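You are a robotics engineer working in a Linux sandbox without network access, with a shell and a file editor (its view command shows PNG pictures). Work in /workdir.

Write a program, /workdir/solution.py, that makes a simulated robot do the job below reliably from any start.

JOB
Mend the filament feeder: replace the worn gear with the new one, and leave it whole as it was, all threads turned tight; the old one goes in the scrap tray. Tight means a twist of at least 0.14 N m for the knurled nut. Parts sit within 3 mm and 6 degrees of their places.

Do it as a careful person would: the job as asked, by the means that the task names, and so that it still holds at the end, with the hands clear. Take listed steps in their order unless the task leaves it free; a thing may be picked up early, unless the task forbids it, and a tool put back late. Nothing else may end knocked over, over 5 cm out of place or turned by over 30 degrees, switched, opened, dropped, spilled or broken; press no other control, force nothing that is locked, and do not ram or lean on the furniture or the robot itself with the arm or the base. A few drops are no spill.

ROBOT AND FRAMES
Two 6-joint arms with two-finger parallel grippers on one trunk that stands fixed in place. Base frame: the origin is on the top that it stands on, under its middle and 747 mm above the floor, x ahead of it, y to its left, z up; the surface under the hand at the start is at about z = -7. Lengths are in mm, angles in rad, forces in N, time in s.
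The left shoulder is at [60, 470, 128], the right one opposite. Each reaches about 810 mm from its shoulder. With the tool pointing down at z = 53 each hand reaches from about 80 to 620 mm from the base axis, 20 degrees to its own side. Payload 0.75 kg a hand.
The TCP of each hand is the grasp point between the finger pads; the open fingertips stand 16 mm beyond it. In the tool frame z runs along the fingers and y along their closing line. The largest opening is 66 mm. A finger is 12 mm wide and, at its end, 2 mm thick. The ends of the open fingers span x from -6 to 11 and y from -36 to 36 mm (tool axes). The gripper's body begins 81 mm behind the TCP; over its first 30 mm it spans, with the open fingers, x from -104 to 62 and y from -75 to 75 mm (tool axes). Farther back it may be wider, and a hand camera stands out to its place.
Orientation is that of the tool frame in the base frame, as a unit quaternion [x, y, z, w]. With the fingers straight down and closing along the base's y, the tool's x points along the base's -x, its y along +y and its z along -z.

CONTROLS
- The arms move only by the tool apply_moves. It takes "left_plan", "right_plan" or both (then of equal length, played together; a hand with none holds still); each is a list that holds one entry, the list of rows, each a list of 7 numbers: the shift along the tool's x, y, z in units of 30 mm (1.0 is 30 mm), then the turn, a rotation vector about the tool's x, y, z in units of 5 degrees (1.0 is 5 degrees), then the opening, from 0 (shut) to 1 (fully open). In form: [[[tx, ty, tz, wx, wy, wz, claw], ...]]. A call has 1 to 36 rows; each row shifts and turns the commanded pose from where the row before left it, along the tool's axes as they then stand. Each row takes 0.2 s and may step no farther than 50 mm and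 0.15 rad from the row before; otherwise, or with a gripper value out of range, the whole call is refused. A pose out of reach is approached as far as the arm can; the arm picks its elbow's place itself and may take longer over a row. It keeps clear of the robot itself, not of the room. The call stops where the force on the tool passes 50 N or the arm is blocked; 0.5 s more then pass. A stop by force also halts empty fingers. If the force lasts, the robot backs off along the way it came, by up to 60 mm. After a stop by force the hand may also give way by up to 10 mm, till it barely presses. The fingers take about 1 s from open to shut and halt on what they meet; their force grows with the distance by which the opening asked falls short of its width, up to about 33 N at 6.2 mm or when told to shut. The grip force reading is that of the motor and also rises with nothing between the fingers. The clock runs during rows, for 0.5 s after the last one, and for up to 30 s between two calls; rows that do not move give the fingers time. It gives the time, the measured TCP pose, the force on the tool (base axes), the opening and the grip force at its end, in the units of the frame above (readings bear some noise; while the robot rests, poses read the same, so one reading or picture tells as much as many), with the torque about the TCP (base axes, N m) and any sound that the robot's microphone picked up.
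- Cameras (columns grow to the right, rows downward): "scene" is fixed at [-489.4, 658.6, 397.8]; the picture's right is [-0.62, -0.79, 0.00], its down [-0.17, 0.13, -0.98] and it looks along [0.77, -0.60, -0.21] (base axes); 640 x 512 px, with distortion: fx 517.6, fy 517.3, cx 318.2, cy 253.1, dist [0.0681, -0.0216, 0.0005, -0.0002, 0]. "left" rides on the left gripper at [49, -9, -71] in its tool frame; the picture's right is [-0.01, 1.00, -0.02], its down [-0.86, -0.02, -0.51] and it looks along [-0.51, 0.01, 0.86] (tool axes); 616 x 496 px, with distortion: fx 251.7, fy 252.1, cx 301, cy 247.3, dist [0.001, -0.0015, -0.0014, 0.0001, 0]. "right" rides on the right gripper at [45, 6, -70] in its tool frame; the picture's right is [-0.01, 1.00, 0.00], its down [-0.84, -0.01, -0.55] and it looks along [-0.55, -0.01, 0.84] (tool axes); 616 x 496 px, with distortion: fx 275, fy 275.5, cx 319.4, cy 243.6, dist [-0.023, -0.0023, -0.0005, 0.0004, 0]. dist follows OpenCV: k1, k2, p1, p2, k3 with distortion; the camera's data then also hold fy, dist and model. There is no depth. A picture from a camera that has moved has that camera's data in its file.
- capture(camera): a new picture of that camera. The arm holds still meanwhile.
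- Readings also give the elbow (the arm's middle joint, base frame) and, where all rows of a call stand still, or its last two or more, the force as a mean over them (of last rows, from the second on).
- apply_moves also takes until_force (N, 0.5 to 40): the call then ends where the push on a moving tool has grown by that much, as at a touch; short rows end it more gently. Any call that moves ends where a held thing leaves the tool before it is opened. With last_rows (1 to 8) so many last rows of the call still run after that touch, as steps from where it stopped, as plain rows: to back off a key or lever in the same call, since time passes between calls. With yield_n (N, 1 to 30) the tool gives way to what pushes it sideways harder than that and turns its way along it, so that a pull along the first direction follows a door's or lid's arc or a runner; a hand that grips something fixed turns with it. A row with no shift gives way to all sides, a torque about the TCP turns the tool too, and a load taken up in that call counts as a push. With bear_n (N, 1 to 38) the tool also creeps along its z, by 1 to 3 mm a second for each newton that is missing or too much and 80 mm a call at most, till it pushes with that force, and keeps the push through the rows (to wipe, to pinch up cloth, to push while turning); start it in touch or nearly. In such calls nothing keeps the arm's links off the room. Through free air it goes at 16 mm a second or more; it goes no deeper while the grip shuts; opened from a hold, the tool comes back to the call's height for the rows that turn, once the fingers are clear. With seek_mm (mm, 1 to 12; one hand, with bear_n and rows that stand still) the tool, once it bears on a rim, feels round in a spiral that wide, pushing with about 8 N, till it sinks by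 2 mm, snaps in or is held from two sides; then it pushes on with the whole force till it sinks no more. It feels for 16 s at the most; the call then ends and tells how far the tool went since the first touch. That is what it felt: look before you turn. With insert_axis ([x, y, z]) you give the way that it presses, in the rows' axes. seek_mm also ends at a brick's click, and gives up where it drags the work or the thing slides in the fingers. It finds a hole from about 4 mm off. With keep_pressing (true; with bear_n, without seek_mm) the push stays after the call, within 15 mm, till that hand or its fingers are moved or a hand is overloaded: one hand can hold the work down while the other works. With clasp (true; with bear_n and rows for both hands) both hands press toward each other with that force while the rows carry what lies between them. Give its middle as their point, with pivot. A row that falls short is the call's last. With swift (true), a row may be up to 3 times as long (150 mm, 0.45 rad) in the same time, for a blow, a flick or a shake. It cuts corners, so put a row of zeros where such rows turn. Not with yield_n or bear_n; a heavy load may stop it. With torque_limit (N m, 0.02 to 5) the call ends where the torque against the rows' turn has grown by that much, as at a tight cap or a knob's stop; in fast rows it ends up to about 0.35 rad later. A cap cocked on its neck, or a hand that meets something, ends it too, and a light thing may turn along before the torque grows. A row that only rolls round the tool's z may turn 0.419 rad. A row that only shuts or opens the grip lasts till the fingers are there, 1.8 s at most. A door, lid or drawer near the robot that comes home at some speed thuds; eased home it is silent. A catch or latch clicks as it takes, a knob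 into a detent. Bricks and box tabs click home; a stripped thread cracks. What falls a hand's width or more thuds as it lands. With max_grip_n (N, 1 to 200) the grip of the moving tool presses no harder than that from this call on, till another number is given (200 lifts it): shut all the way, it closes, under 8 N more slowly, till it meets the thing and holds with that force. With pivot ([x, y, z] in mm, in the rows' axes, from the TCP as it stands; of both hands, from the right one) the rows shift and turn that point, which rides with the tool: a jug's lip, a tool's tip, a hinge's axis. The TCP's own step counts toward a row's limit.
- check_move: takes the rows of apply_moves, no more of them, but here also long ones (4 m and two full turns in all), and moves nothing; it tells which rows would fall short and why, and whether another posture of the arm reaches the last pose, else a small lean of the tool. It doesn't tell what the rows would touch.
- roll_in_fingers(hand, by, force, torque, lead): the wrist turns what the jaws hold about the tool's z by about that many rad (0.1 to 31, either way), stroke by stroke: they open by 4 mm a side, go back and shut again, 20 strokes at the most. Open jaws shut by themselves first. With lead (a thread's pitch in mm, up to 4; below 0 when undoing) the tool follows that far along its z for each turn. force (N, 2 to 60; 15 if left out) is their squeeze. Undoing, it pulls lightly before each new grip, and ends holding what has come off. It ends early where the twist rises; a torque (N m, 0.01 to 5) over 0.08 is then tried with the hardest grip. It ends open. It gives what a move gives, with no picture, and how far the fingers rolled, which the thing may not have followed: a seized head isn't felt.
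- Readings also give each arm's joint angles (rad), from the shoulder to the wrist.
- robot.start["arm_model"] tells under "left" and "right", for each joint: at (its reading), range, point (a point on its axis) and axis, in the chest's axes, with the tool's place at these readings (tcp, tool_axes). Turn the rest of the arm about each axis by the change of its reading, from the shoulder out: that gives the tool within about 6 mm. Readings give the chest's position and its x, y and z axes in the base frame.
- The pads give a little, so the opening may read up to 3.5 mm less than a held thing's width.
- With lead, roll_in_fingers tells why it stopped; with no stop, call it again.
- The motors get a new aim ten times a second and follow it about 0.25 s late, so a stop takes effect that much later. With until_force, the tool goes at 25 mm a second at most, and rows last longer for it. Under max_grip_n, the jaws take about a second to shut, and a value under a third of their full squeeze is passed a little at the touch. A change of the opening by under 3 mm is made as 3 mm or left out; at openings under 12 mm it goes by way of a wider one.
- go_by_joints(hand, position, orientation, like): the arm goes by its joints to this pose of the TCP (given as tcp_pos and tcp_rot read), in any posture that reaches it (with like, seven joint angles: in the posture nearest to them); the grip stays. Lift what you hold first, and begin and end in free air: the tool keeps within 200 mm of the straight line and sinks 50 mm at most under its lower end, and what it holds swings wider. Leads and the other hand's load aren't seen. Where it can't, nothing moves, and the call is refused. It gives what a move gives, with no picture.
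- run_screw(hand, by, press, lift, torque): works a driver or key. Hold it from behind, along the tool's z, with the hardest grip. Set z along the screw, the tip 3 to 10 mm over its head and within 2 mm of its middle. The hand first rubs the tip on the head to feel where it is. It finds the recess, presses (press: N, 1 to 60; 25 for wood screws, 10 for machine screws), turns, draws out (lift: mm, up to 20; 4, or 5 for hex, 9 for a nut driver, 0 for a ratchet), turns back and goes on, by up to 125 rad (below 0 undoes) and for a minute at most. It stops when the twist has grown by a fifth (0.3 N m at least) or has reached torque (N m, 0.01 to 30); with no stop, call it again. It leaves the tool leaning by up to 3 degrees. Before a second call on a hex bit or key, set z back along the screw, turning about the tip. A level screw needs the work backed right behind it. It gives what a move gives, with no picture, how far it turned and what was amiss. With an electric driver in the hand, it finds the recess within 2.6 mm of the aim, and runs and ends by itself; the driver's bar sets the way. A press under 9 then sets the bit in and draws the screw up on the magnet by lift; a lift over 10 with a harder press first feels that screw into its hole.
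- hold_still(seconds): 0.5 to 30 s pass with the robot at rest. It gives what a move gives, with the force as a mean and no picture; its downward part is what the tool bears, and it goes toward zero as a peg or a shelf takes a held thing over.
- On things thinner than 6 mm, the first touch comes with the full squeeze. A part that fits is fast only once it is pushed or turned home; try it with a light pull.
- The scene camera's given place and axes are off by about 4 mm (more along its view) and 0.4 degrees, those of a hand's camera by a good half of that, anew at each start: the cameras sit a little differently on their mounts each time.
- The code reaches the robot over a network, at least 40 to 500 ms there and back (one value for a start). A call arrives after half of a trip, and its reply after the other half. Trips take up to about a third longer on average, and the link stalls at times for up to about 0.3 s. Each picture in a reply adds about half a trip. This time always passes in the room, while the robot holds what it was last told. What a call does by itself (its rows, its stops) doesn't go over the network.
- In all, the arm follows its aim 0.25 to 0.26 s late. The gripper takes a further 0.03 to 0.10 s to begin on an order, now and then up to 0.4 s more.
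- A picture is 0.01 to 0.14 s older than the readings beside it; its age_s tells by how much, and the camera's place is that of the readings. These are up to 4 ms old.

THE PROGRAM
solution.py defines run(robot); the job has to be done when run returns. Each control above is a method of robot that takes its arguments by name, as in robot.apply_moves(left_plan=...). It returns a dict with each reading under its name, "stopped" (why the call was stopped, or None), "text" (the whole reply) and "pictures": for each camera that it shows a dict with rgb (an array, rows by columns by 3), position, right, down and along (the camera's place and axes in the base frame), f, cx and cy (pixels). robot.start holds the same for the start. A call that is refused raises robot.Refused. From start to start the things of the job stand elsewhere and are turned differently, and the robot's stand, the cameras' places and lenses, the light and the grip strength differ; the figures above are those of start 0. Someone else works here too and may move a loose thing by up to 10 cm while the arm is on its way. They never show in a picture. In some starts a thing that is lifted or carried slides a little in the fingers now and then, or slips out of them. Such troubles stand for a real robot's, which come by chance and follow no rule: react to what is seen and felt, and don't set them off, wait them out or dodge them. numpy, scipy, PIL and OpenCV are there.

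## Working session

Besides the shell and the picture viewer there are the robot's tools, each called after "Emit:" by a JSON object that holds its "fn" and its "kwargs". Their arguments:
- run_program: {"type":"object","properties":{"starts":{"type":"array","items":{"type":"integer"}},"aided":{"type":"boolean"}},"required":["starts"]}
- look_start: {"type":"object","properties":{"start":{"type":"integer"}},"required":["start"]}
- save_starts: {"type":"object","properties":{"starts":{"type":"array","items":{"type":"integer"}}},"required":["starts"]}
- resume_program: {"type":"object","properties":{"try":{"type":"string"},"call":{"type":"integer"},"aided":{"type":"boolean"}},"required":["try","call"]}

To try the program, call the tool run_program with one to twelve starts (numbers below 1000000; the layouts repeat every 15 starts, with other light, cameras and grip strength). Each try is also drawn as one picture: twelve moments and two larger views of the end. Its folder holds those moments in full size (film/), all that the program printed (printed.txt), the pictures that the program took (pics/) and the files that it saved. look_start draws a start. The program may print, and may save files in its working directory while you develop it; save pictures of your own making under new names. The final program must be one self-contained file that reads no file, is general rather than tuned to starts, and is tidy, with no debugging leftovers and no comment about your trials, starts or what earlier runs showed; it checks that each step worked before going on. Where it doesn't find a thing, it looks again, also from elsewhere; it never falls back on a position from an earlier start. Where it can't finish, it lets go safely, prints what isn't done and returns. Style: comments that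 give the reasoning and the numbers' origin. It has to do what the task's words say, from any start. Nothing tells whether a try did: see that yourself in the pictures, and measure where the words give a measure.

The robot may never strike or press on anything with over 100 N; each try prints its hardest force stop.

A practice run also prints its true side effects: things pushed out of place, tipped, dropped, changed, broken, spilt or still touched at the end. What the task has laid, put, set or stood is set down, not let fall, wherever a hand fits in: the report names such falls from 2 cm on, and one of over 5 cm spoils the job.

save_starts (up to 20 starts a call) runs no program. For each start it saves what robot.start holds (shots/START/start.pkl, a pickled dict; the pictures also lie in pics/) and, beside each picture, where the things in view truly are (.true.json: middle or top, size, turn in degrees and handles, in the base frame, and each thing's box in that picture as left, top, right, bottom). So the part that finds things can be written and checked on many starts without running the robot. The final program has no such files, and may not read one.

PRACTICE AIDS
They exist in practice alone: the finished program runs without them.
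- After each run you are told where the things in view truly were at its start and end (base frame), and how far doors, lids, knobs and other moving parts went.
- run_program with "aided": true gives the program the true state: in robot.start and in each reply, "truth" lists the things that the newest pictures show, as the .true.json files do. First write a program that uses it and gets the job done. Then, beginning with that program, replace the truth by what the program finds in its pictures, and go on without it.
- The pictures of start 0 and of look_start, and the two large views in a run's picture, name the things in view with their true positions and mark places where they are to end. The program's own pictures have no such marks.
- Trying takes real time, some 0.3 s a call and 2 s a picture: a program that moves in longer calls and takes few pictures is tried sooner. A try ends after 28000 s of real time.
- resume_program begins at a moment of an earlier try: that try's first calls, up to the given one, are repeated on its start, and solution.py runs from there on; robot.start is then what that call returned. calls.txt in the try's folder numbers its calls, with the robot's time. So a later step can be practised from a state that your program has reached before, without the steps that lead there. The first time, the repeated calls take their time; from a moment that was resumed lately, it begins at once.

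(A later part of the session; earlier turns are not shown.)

```bash
cd /workdir; python3 -c "
import json,pickle
for s in range(15):
    t=json.load(open(f'shots/{s}/pics/000_scene.true.json'))
    d=pickle.load(open(f'shots/{s}/start.pkl','rb'))
    print(s, d['left_tcp_pos'], d['right_tcp_pos'], d['pictures']['scene']['position'])
    th = t if isinstance(t,list) else t.get('things',t)
    for o in th: print('   ',{k:v for k,v in o.items() if k!='box'})
"
python3 -c "
from PIL import Image
W=Image.new('RGB',(640*3,512*2))
for s in range(6): W.paste(Image.open(f'/workdir/shots/{s}/pics/000_scene.png'),((s%3)*640,(s//3)*512))
W.save('/tmp/a.png')"
```

```text
0 [395.0, 471.0, 202.6] [311.8, -394.3, 327.7] [-489.4  658.6  397.8]
    {'name': 'feeder body', 'centre': [145.0, -92.0, 40.0], 'size': [128.0, 99.0, 96.0], 'yaw': -42.0, 'tilt': 0, 'foot_top_z': [-7.0, 88.0]}
    {'name': 'new gear', 'centre': [249.0, 65.0, 6.0], 'size': [21.0, 21.0, 20.0], 'yaw': 90.0, 'tilt': 0, 'foot_top_z': [-3.0, 16.0]}
    {'name': 'feeder cover', 'centre': [145.0, -92.0, 71.0], 'size': [93.0, 35.0, 8.0], 'yaw': -42.0, 'tilt': 0, 'foot_top_z': [67.0, 75.0]}
    {'name': 'knurled nut', 'centre': [117.0, -66.0, 82.0], 'size': [22.0, 22.0, 13.0], 'yaw': 49.0, 'tilt': 0, 'foot_top_z': [75.0, 88.0]}
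    {'name': 'knurled nut', 'centre': [173.0, -117.0, 83.0], 'size': [22.0, 22.0, 13.0], 'yaw': 80.0, 'tilt': 0, 'foot_top_z': [76.0, 89.0]}
    {'name': 'feed knob', 'centre': [146.0, -93.0, 85.0], 'size': [28.0, 28.0, 14.0], 'yaw': -42.0, 'tilt': 0, 'foot_top_z': [78.0, 92.0]}
    {'name': 'scrap tray', 'top': [232.0, -268.0, -3.0], 'size': [107.0, 103.0], 'yaw': -109.0}
    {'name': 'scrap tray', 'centre': [232.0, -268.0, 3.0], 'size': [118.0, 112.0, 21.0], 'yaw': -109.0, 'tilt': 0, 'foot_top_z': [-7.0, 14.0]}
    {'name': 'leaflet', 'centre': [517.0, -178.0, 125.0], 'size': [420.0, 193.0, 265.0], 'yaw': -84.0, 'tilt': 0, 'foot_top_z': [-7.0, 258.0]}
    {'name': 'toy crab', 'centre': [264.0, -610.0, 4.0], 'size': [45.0, 44.0, 23.0], 'yaw': -18.0, 'tilt': 0, 'foot_top_z': [-7.0, 16.0]}
    {'name': 'clicker case', 'centre': [155.0, -606.0, 3.0], 'size': [108.0, 36.0, 21.0], 'yaw': 39.0, 'tilt': 0, 'foot_top_z': [-7.0, 13.0]}
    {'name': 'parts tray', 'centre': [286.0, 99.0, -2.0], 'size': [152.0, 164.0, 10.0], 'yaw': -87.0, 'tilt': 0, 'foot_top_z': [-7.0, 3.0]}
1 [356.9, 357.9, 285.7] [287.8, -22.8, 218.8] [ 922.8 -111.9  386.1]
    {'name': 'feeder body', 'centre': [138.0, 52.0, 40.0], 'size': [129.0, 99.0, 96.0], 'yaw': 109.0, 'tilt': 0, 'foot_top_z': [-8.0, 88.0]}
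    {'name': 'idler bearing', 'centre': [144.0, 34.0, 51.0], 'size': [16.0, 16.0, 12.0], 'yaw': 109.0, 'tilt': 0, 'foot_top_z': [45.0, 57.0]}
    {'name': 'new gear', 'centre': [249.0, -97.0, 6.0], 'size': [21.0, 21.0, 20.0], 'yaw': -110.0, 'tilt': 0, 'foot_top_z': [-4.0, 15.0]}
    {'name': 'feeder cover', 'centre': [138.0, 52.0, 71.0], 'size': [93.0, 36.0, 8.0], 'yaw': 109.0, 'tilt': 0, 'foot_top_z': [67.0, 75.0]}
    {'name': 'knurled nut', 'centre': [150.0, 16.0, 82.0], 'size': [22.0, 22.0, 13.0], 'yaw': 109.0, 'tilt': 0, 'foot_top_z': [75.0, 88.0]}
    {'name': 'knurled nut', 'centre': [126.0, 88.0, 82.0], 'size': [22.0, 22.0, 13.0], 'yaw': -62.0, 'tilt': 0, 'foot_top_z': [76.0, 88.0]}
    {'name': 'feed knob', 'centre': [137.0, 54.0, 85.0], 'size': [28.0, 28.0, 14.0], 'yaw': 109.0, 'tilt': 0, 'foot_top_z': [78.0, 92.0]}
    {'name': 'worn gear', 'centre': [137.0, 54.0, 55.0], 'size': [21.0, 21.0, 20.0], 'yaw': 109.0, 'tilt': 0, 'foot_top_z': [45.0, 65.0]}
    {'name': 'scrap tray', 'top': [22.0, 236.0, -4.0], 'size': [101.0, 116.0], 'yaw': 122.0}
    {'name': 'parts tray', 'centre': [242.0, -154.0, -3.0], 'size': [151.0, 175.0, 9.0], 'yaw': 144.0, 'tilt': 0, 'foot_top_z': [-8.0, 1.0]}
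    {'name': 'scrap tray', 'centre': [22.0, 236.0, 2.0], 'size': [111.0, 127.0, 20.0], 'yaw': 122.0, 'tilt': 0, 'foot_top_z': [-8.0, 12.0]}
2 [322.0, 145.1, 255.9] [305.6, -175.3, 257.2] [-344.3 -600.6  497.8]
    {'name': 'feeder body', 'centre': [309.0, -21.0, 39.0], 'size': [128.0, 99.0, 96.0], 'yaw': -59.0, 'tilt': 0, 'foot_top_z': [-9.0, 87.0]}
    {'name': 'idler bearing', 'centre': [300.0, -5.0, 50.0], 'size': [16.0, 16.0, 12.0], 'yaw': -59.0, 'tilt': 0, 'foot_top_z': [44.0, 56.0]}
    {'name': 'new gear', 'centre': [195.0, 129.0, 5.0], 'size': [21.0, 21.0, 20.0], 'yaw': 31.0, 'tilt': 0, 'foot_top_z': [-5.0, 15.0]}
    {'name': 'feeder cover', 'centre': [309.0, -21.0, 70.0], 'size': [93.0, 36.0, 8.0], 'yaw': -59.0, 'tilt': 0, 'foot_top_z': [66.0, 74.0]}
    {'name': 'knurled nut', 'centre': [290.0, 11.0, 81.0], 'size': [22.0, 22.0, 13.0], 'yaw': 74.0, 'tilt': 0, 'foot_top_z': [75.0, 88.0]}
    {'name': 'knurled nut', 'centre': [329.0, -53.0, 80.0], 'size': [22.0, 22.0, 13.0], 'yaw': -59.0, 'tilt': 0, 'foot_top_z': [74.0, 87.0]}
    {'name': 'feed knob', 'centre': [310.0, -22.0, 84.0], 'size': [28.0, 28.0, 14.0], 'yaw': -59.0, 'tilt': 0, 'foot_top_z': [77.0, 91.0]}
    {'name': 'worn gear', 'centre': [310.0, -22.0, 54.0], 'size': [21.0, 21.0, 20.0], 'yaw': -59.0, 'tilt': 0, 'foot_top_z': [44.0, 64.0]}
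    {'name': 'scrap tray', 'top': [165.0, -194.0, -5.0], 'size': [93.0, 111.0], 'yaw': -61.0}
    {'name': 'parts tray', 'centre': [235.0, 178.0, -4.0], 'size': [160.0, 174.0, 10.0], 'yaw': -68.0, 'tilt': 0, 'foot_top_z': [-9.0, 1.0]}
    {'name': 'leaflet', 'centre': [534.0, 76.0, 124.0], 'size': [420.0, 193.0, 265.0], 'yaw': -87.0, 'tilt': 0, 'foot_top_z': [-9.0, 256.0]}
    {'name': 'scrap tray', 'centre': [165.0, -194.0, 1.0], 'size': [102.0, 122.0, 19.0], 'yaw': -61.0, 'tilt': 0, 'foot_top_z': [-9.0, 10.0]}
    {'name': 'clicker case', 'centre': [231.0, -470.0, 1.0], 'size': [105.0, 36.0, 20.0], 'yaw': -3.0, 'tilt': 0, 'foot_top_z': [-9.0, 11.0]}
    {'name': 'toy crab', 'centre': [372.0, -492.0, 3.0], 'size': [45.0, 43.0, 25.0], 'yaw': 38.0, 'tilt': 0, 'foot_top_z': [-9.0, 16.0]}
3 [326.2, 134.7, 267.1] [340.6, -91.4, 221.4] [ 166.2 -730.   459.7]
    {'name': 'feeder body', 'centre': [169.0, 3.0, 42.0], 'size': [129.0, 99.0, 96.0], 'yaw': -19.0, 'tilt': 0, 'foot_top_z': [-6.0, 90.0]}
    {'name': 'idler bearing', 'centre': [152.0, 9.0, 54.0], 'size': [16.0, 16.0, 12.0], 'yaw': -19.0, 'tilt': 0, 'foot_top_z': [48.0, 60.0]}
    {'name': 'new gear', 'centre': [200.0, 222.0, 8.0], 'size': [21.0, 21.0, 20.0], 'yaw': -145.0, 'tilt': 0, 'foot_top_z': [-2.0, 18.0]}
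    {'name': 'feeder cover', 'centre': [169.0, 3.0, 74.0], 'size': [93.0, 36.0, 8.0], 'yaw': -19.0, 'tilt': 0, 'foot_top_z': [70.0, 78.0]}
    {'name': 'knurled nut', 'centre': [133.0, 15.0, 84.0], 'size': [22.0, 22.0, 13.0], 'yaw': -19.0, 'tilt': 0, 'foot_top_z': [77.0, 90.0]}
    {'name': 'knurled nut', 'centre': [205.0, -9.0, 85.0], 'size': [22.0, 22.0, 13.0], 'yaw': 153.0, 'tilt': 0, 'foot_top_z': [79.0, 91.0]}
    {'name': 'feed knob', 'centre': [171.0, 3.0, 88.0], 'size': [28.0, 28.0, 14.0], 'yaw': -19.0, 'tilt': 0, 'foot_top_z': [81.0, 94.0]}
    {'name': 'worn gear', 'centre': [171.0, 3.0, 58.0], 'size': [21.0, 21.0, 20.0], 'yaw': -19.0, 'tilt': 0, 'foot_top_z': [48.0, 68.0]}
    {'name': 'scrap tray', 'top': [219.0, -164.0, -1.0], 'size': [100.0, 113.0], 'yaw': -101.0}
    {'name': 'scrap tray', 'centre': [219.0, -164.0, 5.0], 'size': [110.0, 123.0, 21.0], 'yaw': -101.0, 'tilt': 0, 'foot_top_z': [-6.0, 16.0]}
    {'name': 'leaflet', 'centre': [523.0, 63.0, 127.0], 'size': [420.0, 193.0, 265.0], 'yaw': -75.0, 'tilt': 0, 'foot_top_z': [-6.0, 260.0]}
    {'name': 'parts tray', 'centre': [259.0, 258.0, -1.0], 'size': [141.0, 158.0, 10.0], 'yaw': -89.0, 'tilt': 0, 'foot_top_z': [-6.0, 4.0]}
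    {'name': 'toy crab', 'centre': [425.0, -395.0, 6.0], 'size': [44.0, 42.0, 23.0], 'yaw': 42.0, 'tilt': 0, 'foot_top_z': [-6.0, 18.0]}
4 [292.4, 373.2, 333.5] [395.3, -469.0, 203.2] [  960.5 -1021.    417.9]
    {'name': 'feeder body', 'centre': [151.0, 99.0, 38.0], 'size': [125.0, 96.0, 93.0], 'yaw': 81.0, 'tilt': 0, 'foot_top_z': [-8.0, 85.0]}
    {'name': 'idler bearing', 'centre': [148.0, 82.0, 49.0], 'size': [15.0, 15.0, 12.0], 'yaw': 81.0, 'tilt': 0, 'foot_top_z': [44.0, 55.0]}
    {'name': 'new gear', 'centre': [95.0, -96.0, 5.0], 'size': [21.0, 21.0, 19.0], 'yaw': -50.0, 'tilt': 0, 'foot_top_z': [-4.0, 15.0]}
    {'name': 'feeder cover', 'centre': [151.0, 99.0, 69.0], 'size': [90.0, 35.0, 8.0], 'yaw': 81.0, 'tilt': 0, 'foot_top_z': [65.0, 73.0]}
    {'name': 'knurled nut', 'centre': [145.0, 63.0, 79.0], 'size': [21.0, 21.0, 12.0], 'yaw': 81.0, 'tilt': 0, 'foot_top_z': [72.0, 85.0]}
    {'name': 'knurled nut', 'centre': [156.0, 135.0, 79.0], 'size': [21.0, 21.0, 12.0], 'yaw': -17.0, 'tilt': 0, 'foot_top_z': [73.0, 85.0]}
    {'name': 'feed knob', 'centre': [151.0, 101.0, 82.0], 'size': [27.0, 27.0, 13.0], 'yaw': 81.0, 'tilt': 0, 'foot_top_z': [75.0, 89.0]}
    {'name': 'worn gear', 'centre': [151.0, 101.0, 53.0], 'size': [21.0, 21.0, 19.0], 'yaw': 81.0, 'tilt': 0, 'foot_top_z': [44.0, 63.0]}
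    {'name': 'clicker case', 'centre': [169.0, 601.0, 3.0], 'size': [117.0, 40.0, 22.0], 'yaw': 176.0, 'tilt': 0, 'foot_top_z': [-8.0, 14.0]}
    {'name': 'scrap tray', 'centre': [35.0, 276.0, 1.0], 'size': [102.0, 126.0, 19.0], 'yaw': 98.0, 'tilt': 0, 'foot_top_z': [-8.0, 11.0]}
5 [396.8, 470.5, 301.7] [259.1, -371.0, 307.7] [1181.5  244.9  323.6]
    {'name': 'feeder body', 'centre': [124.0, -91.0, 46.0], 'size': [128.0, 98.0, 95.0], 'yaw': 64.0, 'tilt': 0, 'foot_top_z': [-1.0, 94.0]}
    {'name': 'idler bearing', 'centre': [116.0, -107.0, 58.0], 'size': [16.0, 16.0, 12.0], 'yaw': 64.0, 'tilt': 0, 'foot_top_z': [52.0, 63.0]}
    {'name': 'feeder cover', 'centre': [124.0, -91.0, 77.0], 'size': [92.0, 35.0, 8.0], 'yaw': 64.0, 'tilt': 0, 'foot_top_z': [73.0, 81.0]}
    {'name': 'knurled nut', 'centre': [107.0, -124.0, 88.0], 'size': [22.0, 22.0, 13.0], 'yaw': 173.0, 'tilt': 0, 'foot_top_z': [82.0, 95.0]}
    {'name': 'knurled nut', 'centre': [140.0, -57.0, 87.0], 'size': [22.0, 22.0, 13.0], 'yaw': 64.0, 'tilt': 0, 'foot_top_z': [81.0, 94.0]}
    {'name': 'feed knob', 'centre': [125.0, -89.0, 91.0], 'size': [27.0, 27.0, 14.0], 'yaw': 64.0, 'tilt': 0, 'foot_top_z': [84.0, 98.0]}
    {'name': 'worn gear', 'centre': [125.0, -89.0, 61.0], 'size': [21.0, 21.0, 20.0], 'yaw': 64.0, 'tilt': 0, 'foot_top_z': [52.0, 71.0]}
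    {'name': 'scrap tray', 'top': [231.0, 27.0, 3.0], 'size': [95.0, 105.0], 'yaw': 49.0}
    {'name': 'toy crab', 'centre': [326.0, 383.0, 11.0], 'size': [40.0, 38.0, 24.0], 'yaw': 172.0, 'tilt': 0, 'foot_top_z': [-1.0, 22.0]}
    {'name': 'clicker case', 'centre': [417.0, 273.0, 9.0], 'size': [112.0, 38.0, 21.0], 'yaw': 109.0, 'tilt': 0, 'foot_top_z': [-1.0, 20.0]}
6 [324.3, 137.1, 215.3] [341.3, -88.8, 213.8] [  256.5 -1073.1   554.9]
    {'name': 'feeder body', 'centre': [152.0, 5.0, 36.0], 'size': [123.0, 94.0, 92.0], 'yaw': -24.0, 'tilt': 0, 'foot_top_z': [-10.0, 82.0]}
    {'name': 'idler bearing', 'centre': [137.0, 12.0, 47.0], 'size': [15.0, 15.0, 11.0], 'yaw': -24.0, 'tilt': 0, 'foot_top_z': [41.0, 53.0]}
    {'name': 'new gear', 'centre': [211.0, 192.0, 4.0], 'size': [20.0, 20.0, 19.0], 'yaw': 82.0, 'tilt': 0, 'foot_top_z': [-5.0, 13.0]}
    {'name': 'feeder cover', 'centre': [152.0, 5.0, 66.0], 'size': [89.0, 34.0, 8.0], 'yaw': -24.0, 'tilt': 0, 'foot_top_z': [62.0, 70.0]}
    {'name': 'knurled nut', 'centre': [120.0, 19.0, 77.0], 'size': [21.0, 21.0, 12.0], 'yaw': 121.0, 'tilt': 0, 'foot_top_z': [71.0, 83.0]}
    {'name': 'knurled nut', 'centre': [185.0, -10.0, 76.0], 'size': [21.0, 21.0, 12.0], 'yaw': -24.0, 'tilt': 0, 'foot_top_z': [69.0, 82.0]}
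    {'name': 'feed knob', 'centre': [154.0, 4.0, 79.0], 'size': [26.0, 26.0, 13.0], 'yaw': -24.0, 'tilt': 0, 'foot_top_z': [72.0, 86.0]}
    {'name': 'worn gear', 'centre': [154.0, 4.0, 51.0], 'size': [20.0, 20.0, 19.0], 'yaw': -24.0, 'tilt': 0, 'foot_top_z': [41.0, 60.0]}
    {'name': 'scrap tray', 'top': [271.0, -137.0, -6.0], 'size': [106.0, 104.0], 'yaw': -77.0}
    {'name': 'scrap tray', 'centre': [271.0, -137.0, 1.0], 'size': [117.0, 114.0, 21.0], 'yaw': -77.0, 'tilt': 0, 'foot_top_z': [-10.0, 11.0]}
    {'name': 'parts tray', 'centre': [252.0, 219.0, -4.0], 'size': [159.0, 179.0, 11.0], 'yaw': -80.0, 'tilt': 0, 'foot_top_z': [-10.0, 1.0]}
    {'name': 'leaflet', 'centre': [521.0, 61.0, 123.0], 'size': [420.0, 193.0, 265.0], 'yaw': -72.0, 'tilt': 0, 'foot_top_z': [-10.0, 256.0]}
    {'name': 'clicker case', 'centre': [214.0, -410.0, 2.0], 'size': [121.0, 41.0, 23.0], 'yaw': -23.0, 'tilt': 0, 'foot_top_z': [-10.0, 13.0]}
7 [337.1, 247.7, 274.6] [350.8, -42.1, 221.6] [-165.  1436.8  804.6]
    {'name': 'feeder body', 'centre': [196.0, 55.0, 43.0], 'size': [129.0, 100.0, 97.0], 'yaw': -171.0, 'tilt': 0, 'foot_top_z': [-5.0, 91.0]}
    {'name': 'idler bearing', 'centre': [215.0, 58.0, 54.0], 'size': [16.0, 16.0, 12.0], 'yaw': -171.0, 'tilt': 0, 'foot_top_z': [48.0, 60.0]}
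    {'name': 'new gear', 'centre': [268.0, -82.0, 9.0], 'size': [22.0, 22.0, 20.0], 'yaw': -75.0, 'tilt': 0, 'foot_top_z': [-1.0, 18.0]}
    {'name': 'feeder cover', 'centre': [196.0, 55.0, 74.0], 'size': [94.0, 36.0, 8.0], 'yaw': -171.0, 'tilt': 0, 'foot_top_z': [70.0, 78.0]}
    {'name': 'knurled nut', 'centre': [234.0, 61.0, 85.0], 'size': [22.0, 22.0, 13.0], 'yaw': -171.0, 'tilt': 0, 'foot_top_z': [78.0, 91.0]}
    {'name': 'feed knob', 'centre': [194.0, 55.0, 88.0], 'size': [28.0, 28.0, 14.0], 'yaw': -171.0, 'tilt': 0, 'foot_top_z': [81.0, 95.0]}
    {'name': 'worn gear', 'centre': [194.0, 55.0, 58.0], 'size': [22.0, 22.0, 20.0], 'yaw': -171.0, 'tilt': 0, 'foot_top_z': [48.0, 68.0]}
    {'name': 'scrap tray', 'top': [34.0, 174.0, -2.0], 'size': [100.0, 102.0], 'yaw': 137.0}
    {'name': 'parts tray', 'centre': [256.0, -156.0, 0.0], 'size': [150.0, 170.0, 10.0], 'yaw': 125.0, 'tilt': 0, 'foot_top_z': [-5.0, 5.0]}
    {'name': 'scrap tray', 'centre': [34.0, 174.0, 4.0], 'size': [110.0, 111.0, 19.0], 'yaw': 137.0, 'tilt': 0, 'foot_top_z': [-5.0, 13.0]}
8 [395.6, 469.6, 246.7] [343.7, -424.8, 252.8] [  300.4 -1294.8   410.1]
    {'name': 'feeder body', 'centre': [134.0, -70.0, 38.0], 'size': [125.0, 96.0, 93.0], 'yaw': 10.0, 'tilt': 0, 'foot_top_z': [-9.0, 84.0]}
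    {'name': 'idler bearing', 'centre': [117.0, -73.0, 49.0], 'size': [15.0, 15.0, 12.0], 'yaw': 10.0, 'tilt': 0, 'foot_top_z': [43.0, 54.0]}
    {'name': 'new gear', 'centre': [-3.0, -173.0, 5.0], 'size': [21.0, 21.0, 19.0], 'yaw': -91.0, 'tilt': 0, 'foot_top_z': [-5.0, 15.0]}
    {'name': 'feeder cover', 'centre': [134.0, -70.0, 68.0], 'size': [90.0, 35.0, 8.0], 'yaw': 10.0, 'tilt': 0, 'foot_top_z': [64.0, 72.0]}
    {'name': 'knurled nut', 'centre': [98.0, -76.0, 78.0], 'size': [21.0, 21.0, 12.0], 'yaw': 10.0, 'tilt': 0, 'foot_top_z': [72.0, 84.0]}
    {'name': 'knurled nut', 'centre': [170.0, -64.0, 79.0], 'size': [21.0, 21.0, 12.0], 'yaw': 108.0, 'tilt': 0, 'foot_top_z': [73.0, 85.0]}
    {'name': 'feed knob', 'centre': [136.0, -70.0, 81.0], 'size': [27.0, 27.0, 13.0], 'yaw': 10.0, 'tilt': 0, 'foot_top_z': [75.0, 88.0]}
    {'name': 'worn gear', 'centre': [136.0, -70.0, 53.0], 'size': [21.0, 21.0, 19.0], 'yaw': 10.0, 'tilt': 0, 'foot_top_z': [43.0, 62.0]}
    {'name': 'scrap tray', 'top': [252.0, 13.0, -5.0], 'size': [97.0, 116.0], 'yaw': 28.0}
    {'name': 'toy crab', 'centre': [390.0, 381.0, 3.0], 'size': [40.0, 38.0, 24.0], 'yaw': 80.0, 'tilt': 0, 'foot_top_z': [-9.0, 15.0]}
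    {'name': 'clicker case', 'centre': [485.0, 311.0, 2.0], 'size': [117.0, 40.0, 22.0], 'yaw': 128.0, 'tilt': 0, 'foot_top_z': [-9.0, 14.0]}
9 [342.4, 83.4, 216.0] [272.9, -224.1, 310.7] [  59.3 -822.3  481.2]
    {'name': 'feeder body', 'centre': [317.0, -67.0, 38.0], 'size': [127.0, 98.0, 95.0], 'yaw': -50.0, 'tilt': 0, 'foot_top_z': [-10.0, 85.0]}
    {'name': 'idler bearing', 'centre': [305.0, -53.0, 49.0], 'size': [16.0, 16.0, 12.0], 'yaw': -50.0, 'tilt': 0, 'foot_top_z': [43.0, 55.0]}
    {'name': 'new gear', 'centre': [192.0, 120.0, 4.0], 'size': [21.0, 21.0, 20.0], 'yaw': -16.0, 'tilt': 0, 'foot_top_z': [-6.0, 14.0]}
    {'name': 'feeder cover', 'centre': [317.0, -67.0, 69.0], 'size': [92.0, 35.0, 8.0], 'yaw': -50.0, 'tilt': 0, 'foot_top_z': [65.0, 72.0]}
    {'name': 'knurled nut', 'centre': [292.0, -39.0, 80.0], 'size': [22.0, 22.0, 13.0], 'yaw': 171.0, 'tilt': 0, 'foot_top_z': [74.0, 86.0]}
    {'name': 'knurled nut', 'centre': [341.0, -95.0, 79.0], 'size': [22.0, 22.0, 13.0], 'yaw': 54.0, 'tilt': 0, 'foot_top_z': [73.0, 85.0]}
    {'name': 'feed knob', 'centre': [318.0, -69.0, 82.0], 'size': [27.0, 27.0, 14.0], 'yaw': -50.0, 'tilt': 0, 'foot_top_z': [75.0, 89.0]}
    {'name': 'worn gear', 'centre': [318.0, -69.0, 53.0], 'size': [21.0, 21.0, 20.0], 'yaw': -50.0, 'tilt': 0, 'foot_top_z': [43.0, 63.0]}
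    {'name': 'scrap tray', 'top': [228.0, -288.0, -6.0], 'size': [103.0, 109.0], 'yaw': -70.0}
    {'name': 'parts tray', 'centre': [235.0, 132.0, -5.0], 'size': [162.0, 164.0, 10.0], 'yaw': -94.0, 'tilt': 0, 'foot_top_z': [-10.0, 0.0]}
    {'name': 'leaflet', 'centre': [545.0, -114.0, 123.0], 'size': [420.0, 193.0, 265.0], 'yaw': -84.0, 'tilt': 0, 'foot_top_z': [-10.0, 255.0]}
    {'name': 'scrap tray', 'centre': [228.0, -288.0, 0.0], 'size': [114.0, 119.0, 20.0], 'yaw': -70.0, 'tilt': 0, 'foot_top_z': [-10.0, 10.0]}
    {'name': 'toy crab', 'centre': [334.0, -534.0, 2.0], 'size': [42.0, 41.0, 24.0], 'yaw': -29.0, 'tilt': 0, 'foot_top_z': [-10.0, 14.0]}
10 [287.4, 13.8, 220.9] [315.0, -273.5, 255.0] [-388.3 -736.6  350.7]
    {'name': 'feeder body', 'centre': [120.0, -50.0, 42.0], 'size': [129.0, 99.0, 96.0], 'yaw': -81.0, 'tilt': 0, 'foot_top_z': [-6.0, 90.0]}
    {'name': 'idler bearing', 'centre': [117.0, -32.0, 54.0], 'size': [16.0, 16.0, 12.0], 'yaw': -81.0, 'tilt': 0, 'foot_top_z': [48.0, 60.0]}
    {'name': 'new gear', 'centre': [263.0, 63.0, 8.0], 'size': [21.0, 21.0, 20.0], 'yaw': 166.0, 'tilt': 0, 'foot_top_z': [-2.0, 18.0]}
    {'name': 'feeder cover', 'centre': [120.0, -50.0, 74.0], 'size': [93.0, 36.0, 8.0], 'yaw': -81.0, 'tilt': 0, 'foot_top_z': [70.0, 77.0]}
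    {'name': 'knurled nut', 'centre': [114.0, -13.0, 84.0], 'size': [22.0, 22.0, 13.0], 'yaw': 130.0, 'tilt': 0, 'foot_top_z': [78.0, 91.0]}
    {'name': 'knurled nut', 'centre': [126.0, -87.0, 84.0], 'size': [22.0, 22.0, 13.0], 'yaw': -81.0, 'tilt': 0, 'foot_top_z': [77.0, 90.0]}
    {'name': 'feed knob', 'centre': [120.0, -52.0, 87.0], 'size': [28.0, 28.0, 14.0], 'yaw': -81.0, 'tilt': 0, 'foot_top_z': [81.0, 94.0]}
    {'name': 'worn gear', 'centre': [120.0, -52.0, 58.0], 'size': [21.0, 21.0, 20.0], 'yaw': -81.0, 'tilt': 0, 'foot_top_z': [48.0, 68.0]}
    {'name': 'scrap tray', 'top': [194.0, -273.0, -2.0], 'size': [99.0, 117.0], 'yaw': -124.0}
    {'name': 'parts tray', 'centre': [296.0, 121.0, -1.0], 'size': [159.0, 161.0, 9.0], 'yaw': -78.0, 'tilt': 0, 'foot_top_z': [-6.0, 4.0]}
    {'name': 'leaflet', 'centre': [531.0, 25.0, 127.0], 'size': [420.0, 193.0, 265.0], 'yaw': -89.0, 'tilt': 0, 'foot_top_z': [-6.0, 260.0]}
    {'name': 'scrap tray', 'centre': [194.0, -273.0, 4.0], 'size': [109.0, 128.0, 20.0], 'yaw': -124.0, 'tilt': 0, 'foot_top_z': [-6.0, 15.0]}
    {'name': 'toy crab', 'centre': [391.0, -562.0, 6.0], 'size': [44.0, 42.0, 23.0], 'yaw': 48.0, 'tilt': 0, 'foot_top_z': [-6.0, 17.0]}
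    {'name': 'clicker case', 'centre': [204.0, -576.0, 5.0], 'size': [115.0, 39.0, 22.0], 'yaw': 39.0, 'tilt': 0, 'foot_top_z': [-6.0, 16.0]}
11 [284.9, 340.7, 331.4] [288.4, -9.0, 219.0] [-328.5 -600.4  365.1]
    {'name': 'feeder body', 'centre': [125.0, 65.0, 40.0], 'size': [128.0, 98.0, 95.0], 'yaw': -83.0, 'tilt': 0, 'foot_top_z': [-7.0, 88.0]}
    {'name': 'idler bearing', 'centre': [123.0, 83.0, 52.0], 'size': [16.0, 16.0, 12.0], 'yaw': -83.0, 'tilt': 0, 'foot_top_z': [46.0, 58.0]}
    {'name': 'new gear', 'centre': [200.0, 232.0, 7.0], 'size': [21.0, 21.0, 20.0], 'yaw': 151.0, 'tilt': 0, 'foot_top_z': [-3.0, 17.0]}
    {'name': 'feeder cover', 'centre': [125.0, 65.0, 71.0], 'size': [92.0, 35.0, 8.0], 'yaw': -83.0, 'tilt': 0, 'foot_top_z': [67.0, 75.0]}
    {'name': 'knurled nut', 'centre': [121.0, 102.0, 82.0], 'size': [22.0, 22.0, 13.0], 'yaw': -83.0, 'tilt': 0, 'foot_top_z': [75.0, 88.0]}
    {'name': 'knurled nut', 'centre': [130.0, 28.0, 82.0], 'size': [22.0, 22.0, 13.0], 'yaw': 119.0, 'tilt': 0, 'foot_top_z': [76.0, 88.0]}
    {'name': 'feed knob', 'centre': [126.0, 63.0, 85.0], 'size': [27.0, 27.0, 14.0], 'yaw': -83.0, 'tilt': 0, 'foot_top_z': [78.0, 92.0]}
    {'name': 'worn gear', 'centre': [126.0, 63.0, 56.0], 'size': [21.0, 21.0, 20.0], 'yaw': -83.0, 'tilt': 0, 'foot_top_z': [46.0, 65.0]}
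    {'name': 'scrap tray', 'top': [265.0, -130.0, -3.0], 'size': [96.0, 111.0], 'yaw': -75.0}
    {'name': 'scrap tray', 'centre': [265.0, -130.0, 3.0], 'size': [105.0, 121.0, 21.0], 'yaw': -75.0, 'tilt': 0, 'foot_top_z': [-7.0, 14.0]}
    {'name': 'leaflet', 'centre': [555.0, -18.0, 125.0], 'size': [420.0, 193.0, 265.0], 'yaw': -89.0, 'tilt': 0, 'foot_top_z': [-7.0, 258.0]}
    {'name': 'parts tray', 'centre': [259.0, 266.0, -2.0], 'size': [158.0, 165.0, 10.0], 'yaw': -95.0, 'tilt': 0, 'foot_top_z': [-7.0, 3.0]}
    {'name': 'clicker case', 'centre': [190.0, -378.0, 4.0], 'size': [112.0, 38.0, 22.0], 'yaw': -17.0, 'tilt': 0, 'foot_top_z': [-7.0, 14.0]}
12 [350.2, 39.9, 221.5] [297.5, -294.1, 275.2] [-315.8  439.5  474.3]
    {'name': 'feeder body', 'centre': [321.0, -99.0, 44.0], 'size': [121.0, 93.0, 90.0], 'yaw': -107.0, 'tilt': 0, 'foot_top_z': [-1.0, 89.0]}
    {'name': 'idler bearing', 'centre': [326.0, -83.0, 54.0], 'size': [15.0, 15.0, 11.0], 'yaw': -107.0, 'tilt': 0, 'foot_top_z': [49.0, 60.0]}
    {'name': 'new gear', 'centre': [260.0, 85.0, 12.0], 'size': [20.0, 20.0, 19.0], 'yaw': -135.0, 'tilt': 0, 'foot_top_z': [3.0, 21.0]}
    {'name': 'feeder cover', 'centre': [321.0, -99.0, 73.0], 'size': [87.0, 33.0, 7.0], 'yaw': -107.0, 'tilt': 0, 'foot_top_z': [69.0, 77.0]}
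    {'name': 'knurled nut', 'centre': [331.0, -65.0, 84.0], 'size': [20.0, 20.0, 12.0], 'yaw': 114.0, 'tilt': 0, 'foot_top_z': [78.0, 90.0]}
    {'name': 'knurled nut', 'centre': [311.0, -133.0, 83.0], 'size': [20.0, 20.0, 12.0], 'yaw': -111.0, 'tilt': 0, 'foot_top_z': [77.0, 90.0]}
    {'name': 'feed knob', 'centre': [320.0, -101.0, 86.0], 'size': [26.0, 26.0, 13.0], 'yaw': -107.0, 'tilt': 0, 'foot_top_z': [80.0, 93.0]}
    {'name': 'worn gear', 'centre': [320.0, -101.0, 58.0], 'size': [20.0, 20.0, 19.0], 'yaw': -107.0, 'tilt': 0, 'foot_top_z': [49.0, 67.0]}
    {'name': 'scrap tray', 'top': [194.0, -228.0, 2.0], 'size': [106.0, 112.0], 'yaw': -85.0}
    {'name': 'parts tray', 'centre': [283.0, 127.0, 4.0], 'size': [154.0, 163.0, 11.0], 'yaw': -78.0, 'tilt': 0, 'foot_top_z': [-1.0, 9.0]}
    {'name': 'scrap tray', 'centre': [194.0, -228.0, 8.0], 'size': [117.0, 122.0, 19.0], 'yaw': -85.0, 'tilt': 0, 'foot_top_z': [-1.0, 17.0]}
    {'name': 'leaflet', 'centre': [581.0, -192.0, 131.0], 'size': [420.0, 193.0, 265.0], 'yaw': -91.0, 'tilt': 0, 'foot_top_z': [-1.0, 264.0]}
    {'name': 'toy crab', 'centre': [339.0, -551.0, 10.0], 'size': [40.0, 38.0, 23.0], 'yaw': 6.0, 'tilt': 0, 'foot_top_z': [-1.0, 21.0]}
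    {'name': 'clicker case', 'centre': [201.0, -587.0, 9.0], 'size': [111.0, 38.0, 21.0], 'yaw': 15.0, 'tilt': 0, 'foot_top_z': [-1.0, 20.0]}
13 [288.5, -4.4, 221.2] [321.9, -374.9, 254.3] [867.6 253.1 499.7]
    {'name': 'feeder body', 'centre': [145.0, -88.0, 43.0], 'size': [127.0, 98.0, 95.0], 'yaw': 73.0, 'tilt': 0, 'foot_top_z': [-4.0, 90.0]}
    {'name': 'idler bearing', 'centre': [140.0, -106.0, 54.0], 'size': [16.0, 16.0, 12.0], 'yaw': 73.0, 'tilt': 0, 'foot_top_z': [48.0, 60.0]}
    {'name': 'feeder cover', 'centre': [145.0, -88.0, 74.0], 'size': [92.0, 35.0, 8.0], 'yaw': 73.0, 'tilt': 0, 'foot_top_z': [70.0, 78.0]}
    {'name': 'knurled nut', 'centre': [134.0, -124.0, 84.0], 'size': [21.0, 21.0, 13.0], 'yaw': 73.0, 'tilt': 0, 'foot_top_z': [78.0, 90.0]}
    {'name': 'knurled nut', 'centre': [156.0, -53.0, 84.0], 'size': [21.0, 21.0, 13.0], 'yaw': 73.0, 'tilt': 0, 'foot_top_z': [78.0, 90.0]}
    {'name': 'feed knob', 'centre': [146.0, -86.0, 88.0], 'size': [27.0, 27.0, 14.0], 'yaw': 73.0, 'tilt': 0, 'foot_top_z': [81.0, 94.0]}
    {'name': 'worn gear', 'centre': [146.0, -86.0, 58.0], 'size': [21.0, 21.0, 20.0], 'yaw': 73.0, 'tilt': 0, 'foot_top_z': [48.0, 68.0]}
    {'name': 'scrap tray', 'top': [236.0, 91.0, 0.0], 'size': [94.0, 107.0], 'yaw': 17.0}
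    {'name': 'scrap tray', 'centre': [236.0, 91.0, 6.0], 'size': [104.0, 117.0, 21.0], 'yaw': 17.0, 'tilt': 0, 'foot_top_z': [-4.0, 17.0]}
    {'name': 'clicker case', 'centre': [413.0, 305.0, 7.0], 'size': [118.0, 40.0, 23.0], 'yaw': 151.0, 'tilt': 0, 'foot_top_z': [-4.0, 18.0]}
    {'name': 'parts tray', 'centre': [-32.0, -190.0, 1.0], 'size': [150.0, 158.0, 11.0], 'yaw': 53.0, 'tilt': 0, 'foot_top_z': [-4.0, 6.0]}
14 [437.7, 390.5, 224.1] [395.1, -470.4, 203.1] [484.5 873.8 323. ]
    {'name': 'feeder body', 'centre': [130.0, 58.0, 44.0], 'size': [121.0, 93.0, 91.0], 'yaw': 78.0, 'tilt': 0, 'foot_top_z': [-1.0, 90.0]}
    {'name': 'new gear', 'centre': [157.0, -90.0, 13.0], 'size': [20.0, 20.0, 19.0], 'yaw': -98.0, 'tilt': 0, 'foot_top_z': [3.0, 22.0]}
    {'name': 'feeder cover', 'centre': [130.0, 58.0, 74.0], 'size': [88.0, 34.0, 7.0], 'yaw': 78.0, 'tilt': 0, 'foot_top_z': [70.0, 77.0]}
    {'name': 'knurled nut', 'centre': [122.0, 23.0, 84.0], 'size': [21.0, 21.0, 12.0], 'yaw': -127.0, 'tilt': 0, 'foot_top_z': [78.0, 91.0]}
    {'name': 'knurled nut', 'centre': [137.0, 92.0, 84.0], 'size': [21.0, 21.0, 12.0], 'yaw': -19.0, 'tilt': 0, 'foot_top_z': [78.0, 90.0]}
    {'name': 'feed knob', 'centre': [130.0, 60.0, 87.0], 'size': [26.0, 26.0, 13.0], 'yaw': 78.0, 'tilt': 0, 'foot_top_z': [80.0, 93.0]}
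    {'name': 'worn gear', 'centre': [130.0, 60.0, 59.0], 'size': [20.0, 20.0, 19.0], 'yaw': 78.0, 'tilt': 0, 'foot_top_z': [49.0, 68.0]}
    {'name': 'scrap tray', 'top': [197.0, 280.0, 3.0], 'size': [105.0, 111.0], 'yaw': 94.0}
    {'name': 'clicker case', 'centre': [325.0, 522.0, 10.0], 'size': [110.0, 37.0, 21.0], 'yaw': -172.0, 'tilt': 0, 'foot_top_z': [-1.0, 20.0]}
    {'name': 'scrap tray', 'centre': [197.0, 280.0, 9.0], 'size': [116.0, 121.0, 20.0], 'yaw': 94.0, 'tilt': 0, 'foot_top_z': [-1.0, 19.0]}
```

View /tmp/a.png

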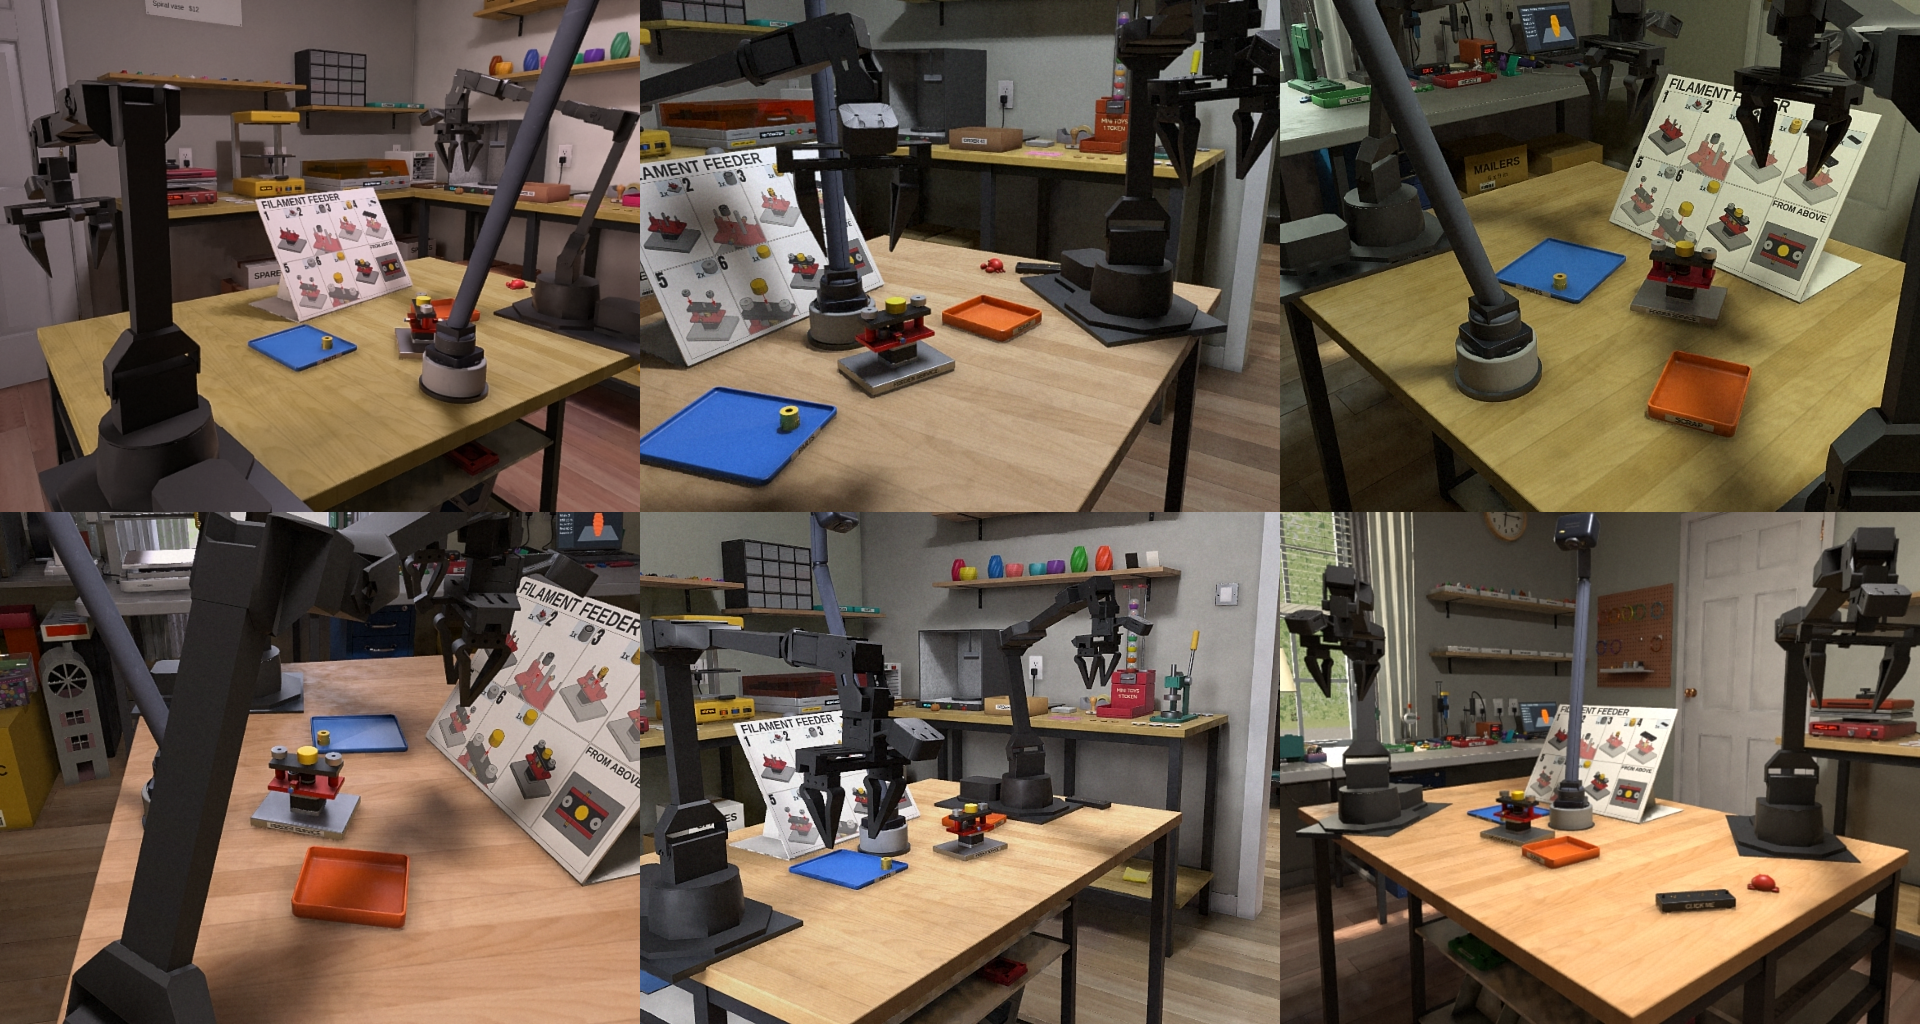

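```bash
cd /workdir; python3 -c "
from PIL import Image
W=Image.new('RGB',(640*3,512*3))
for i,s in enumerate(range(6,15)): W.paste(Image.open(f'/workdir/shots/{s}/pics/000_scene.png'),((i%3)*640,(i//3)*512))
W.save('/tmp/a.png')
import json
W=Image.new('RGB',(400*5,400*3))
for s in range(15):
    t=json.load(open(f'shots/{s}/pics/000_scene.true.json'))['things']
    b=[o for o in t if o['name']=='feeder body'][0]['box']
    cx,cy=(b[0]+b[2])/2,(b[1]+b[3])/2; r=max(b[2]-b[0],b[3]-b[1])*0.7
    W.paste(Image.open(f'/workdir/shots/{s}/pics/000_scene.png').crop((int(cx-r),int(cy-r*1.2),int(cx+r),int(cy+r*0.8))).resize((400,400),Image.BICUBIC),((s%5)*400,(s//5)*400))
W.save('/tmp/b.png')
"
```

```text
(no output)
```

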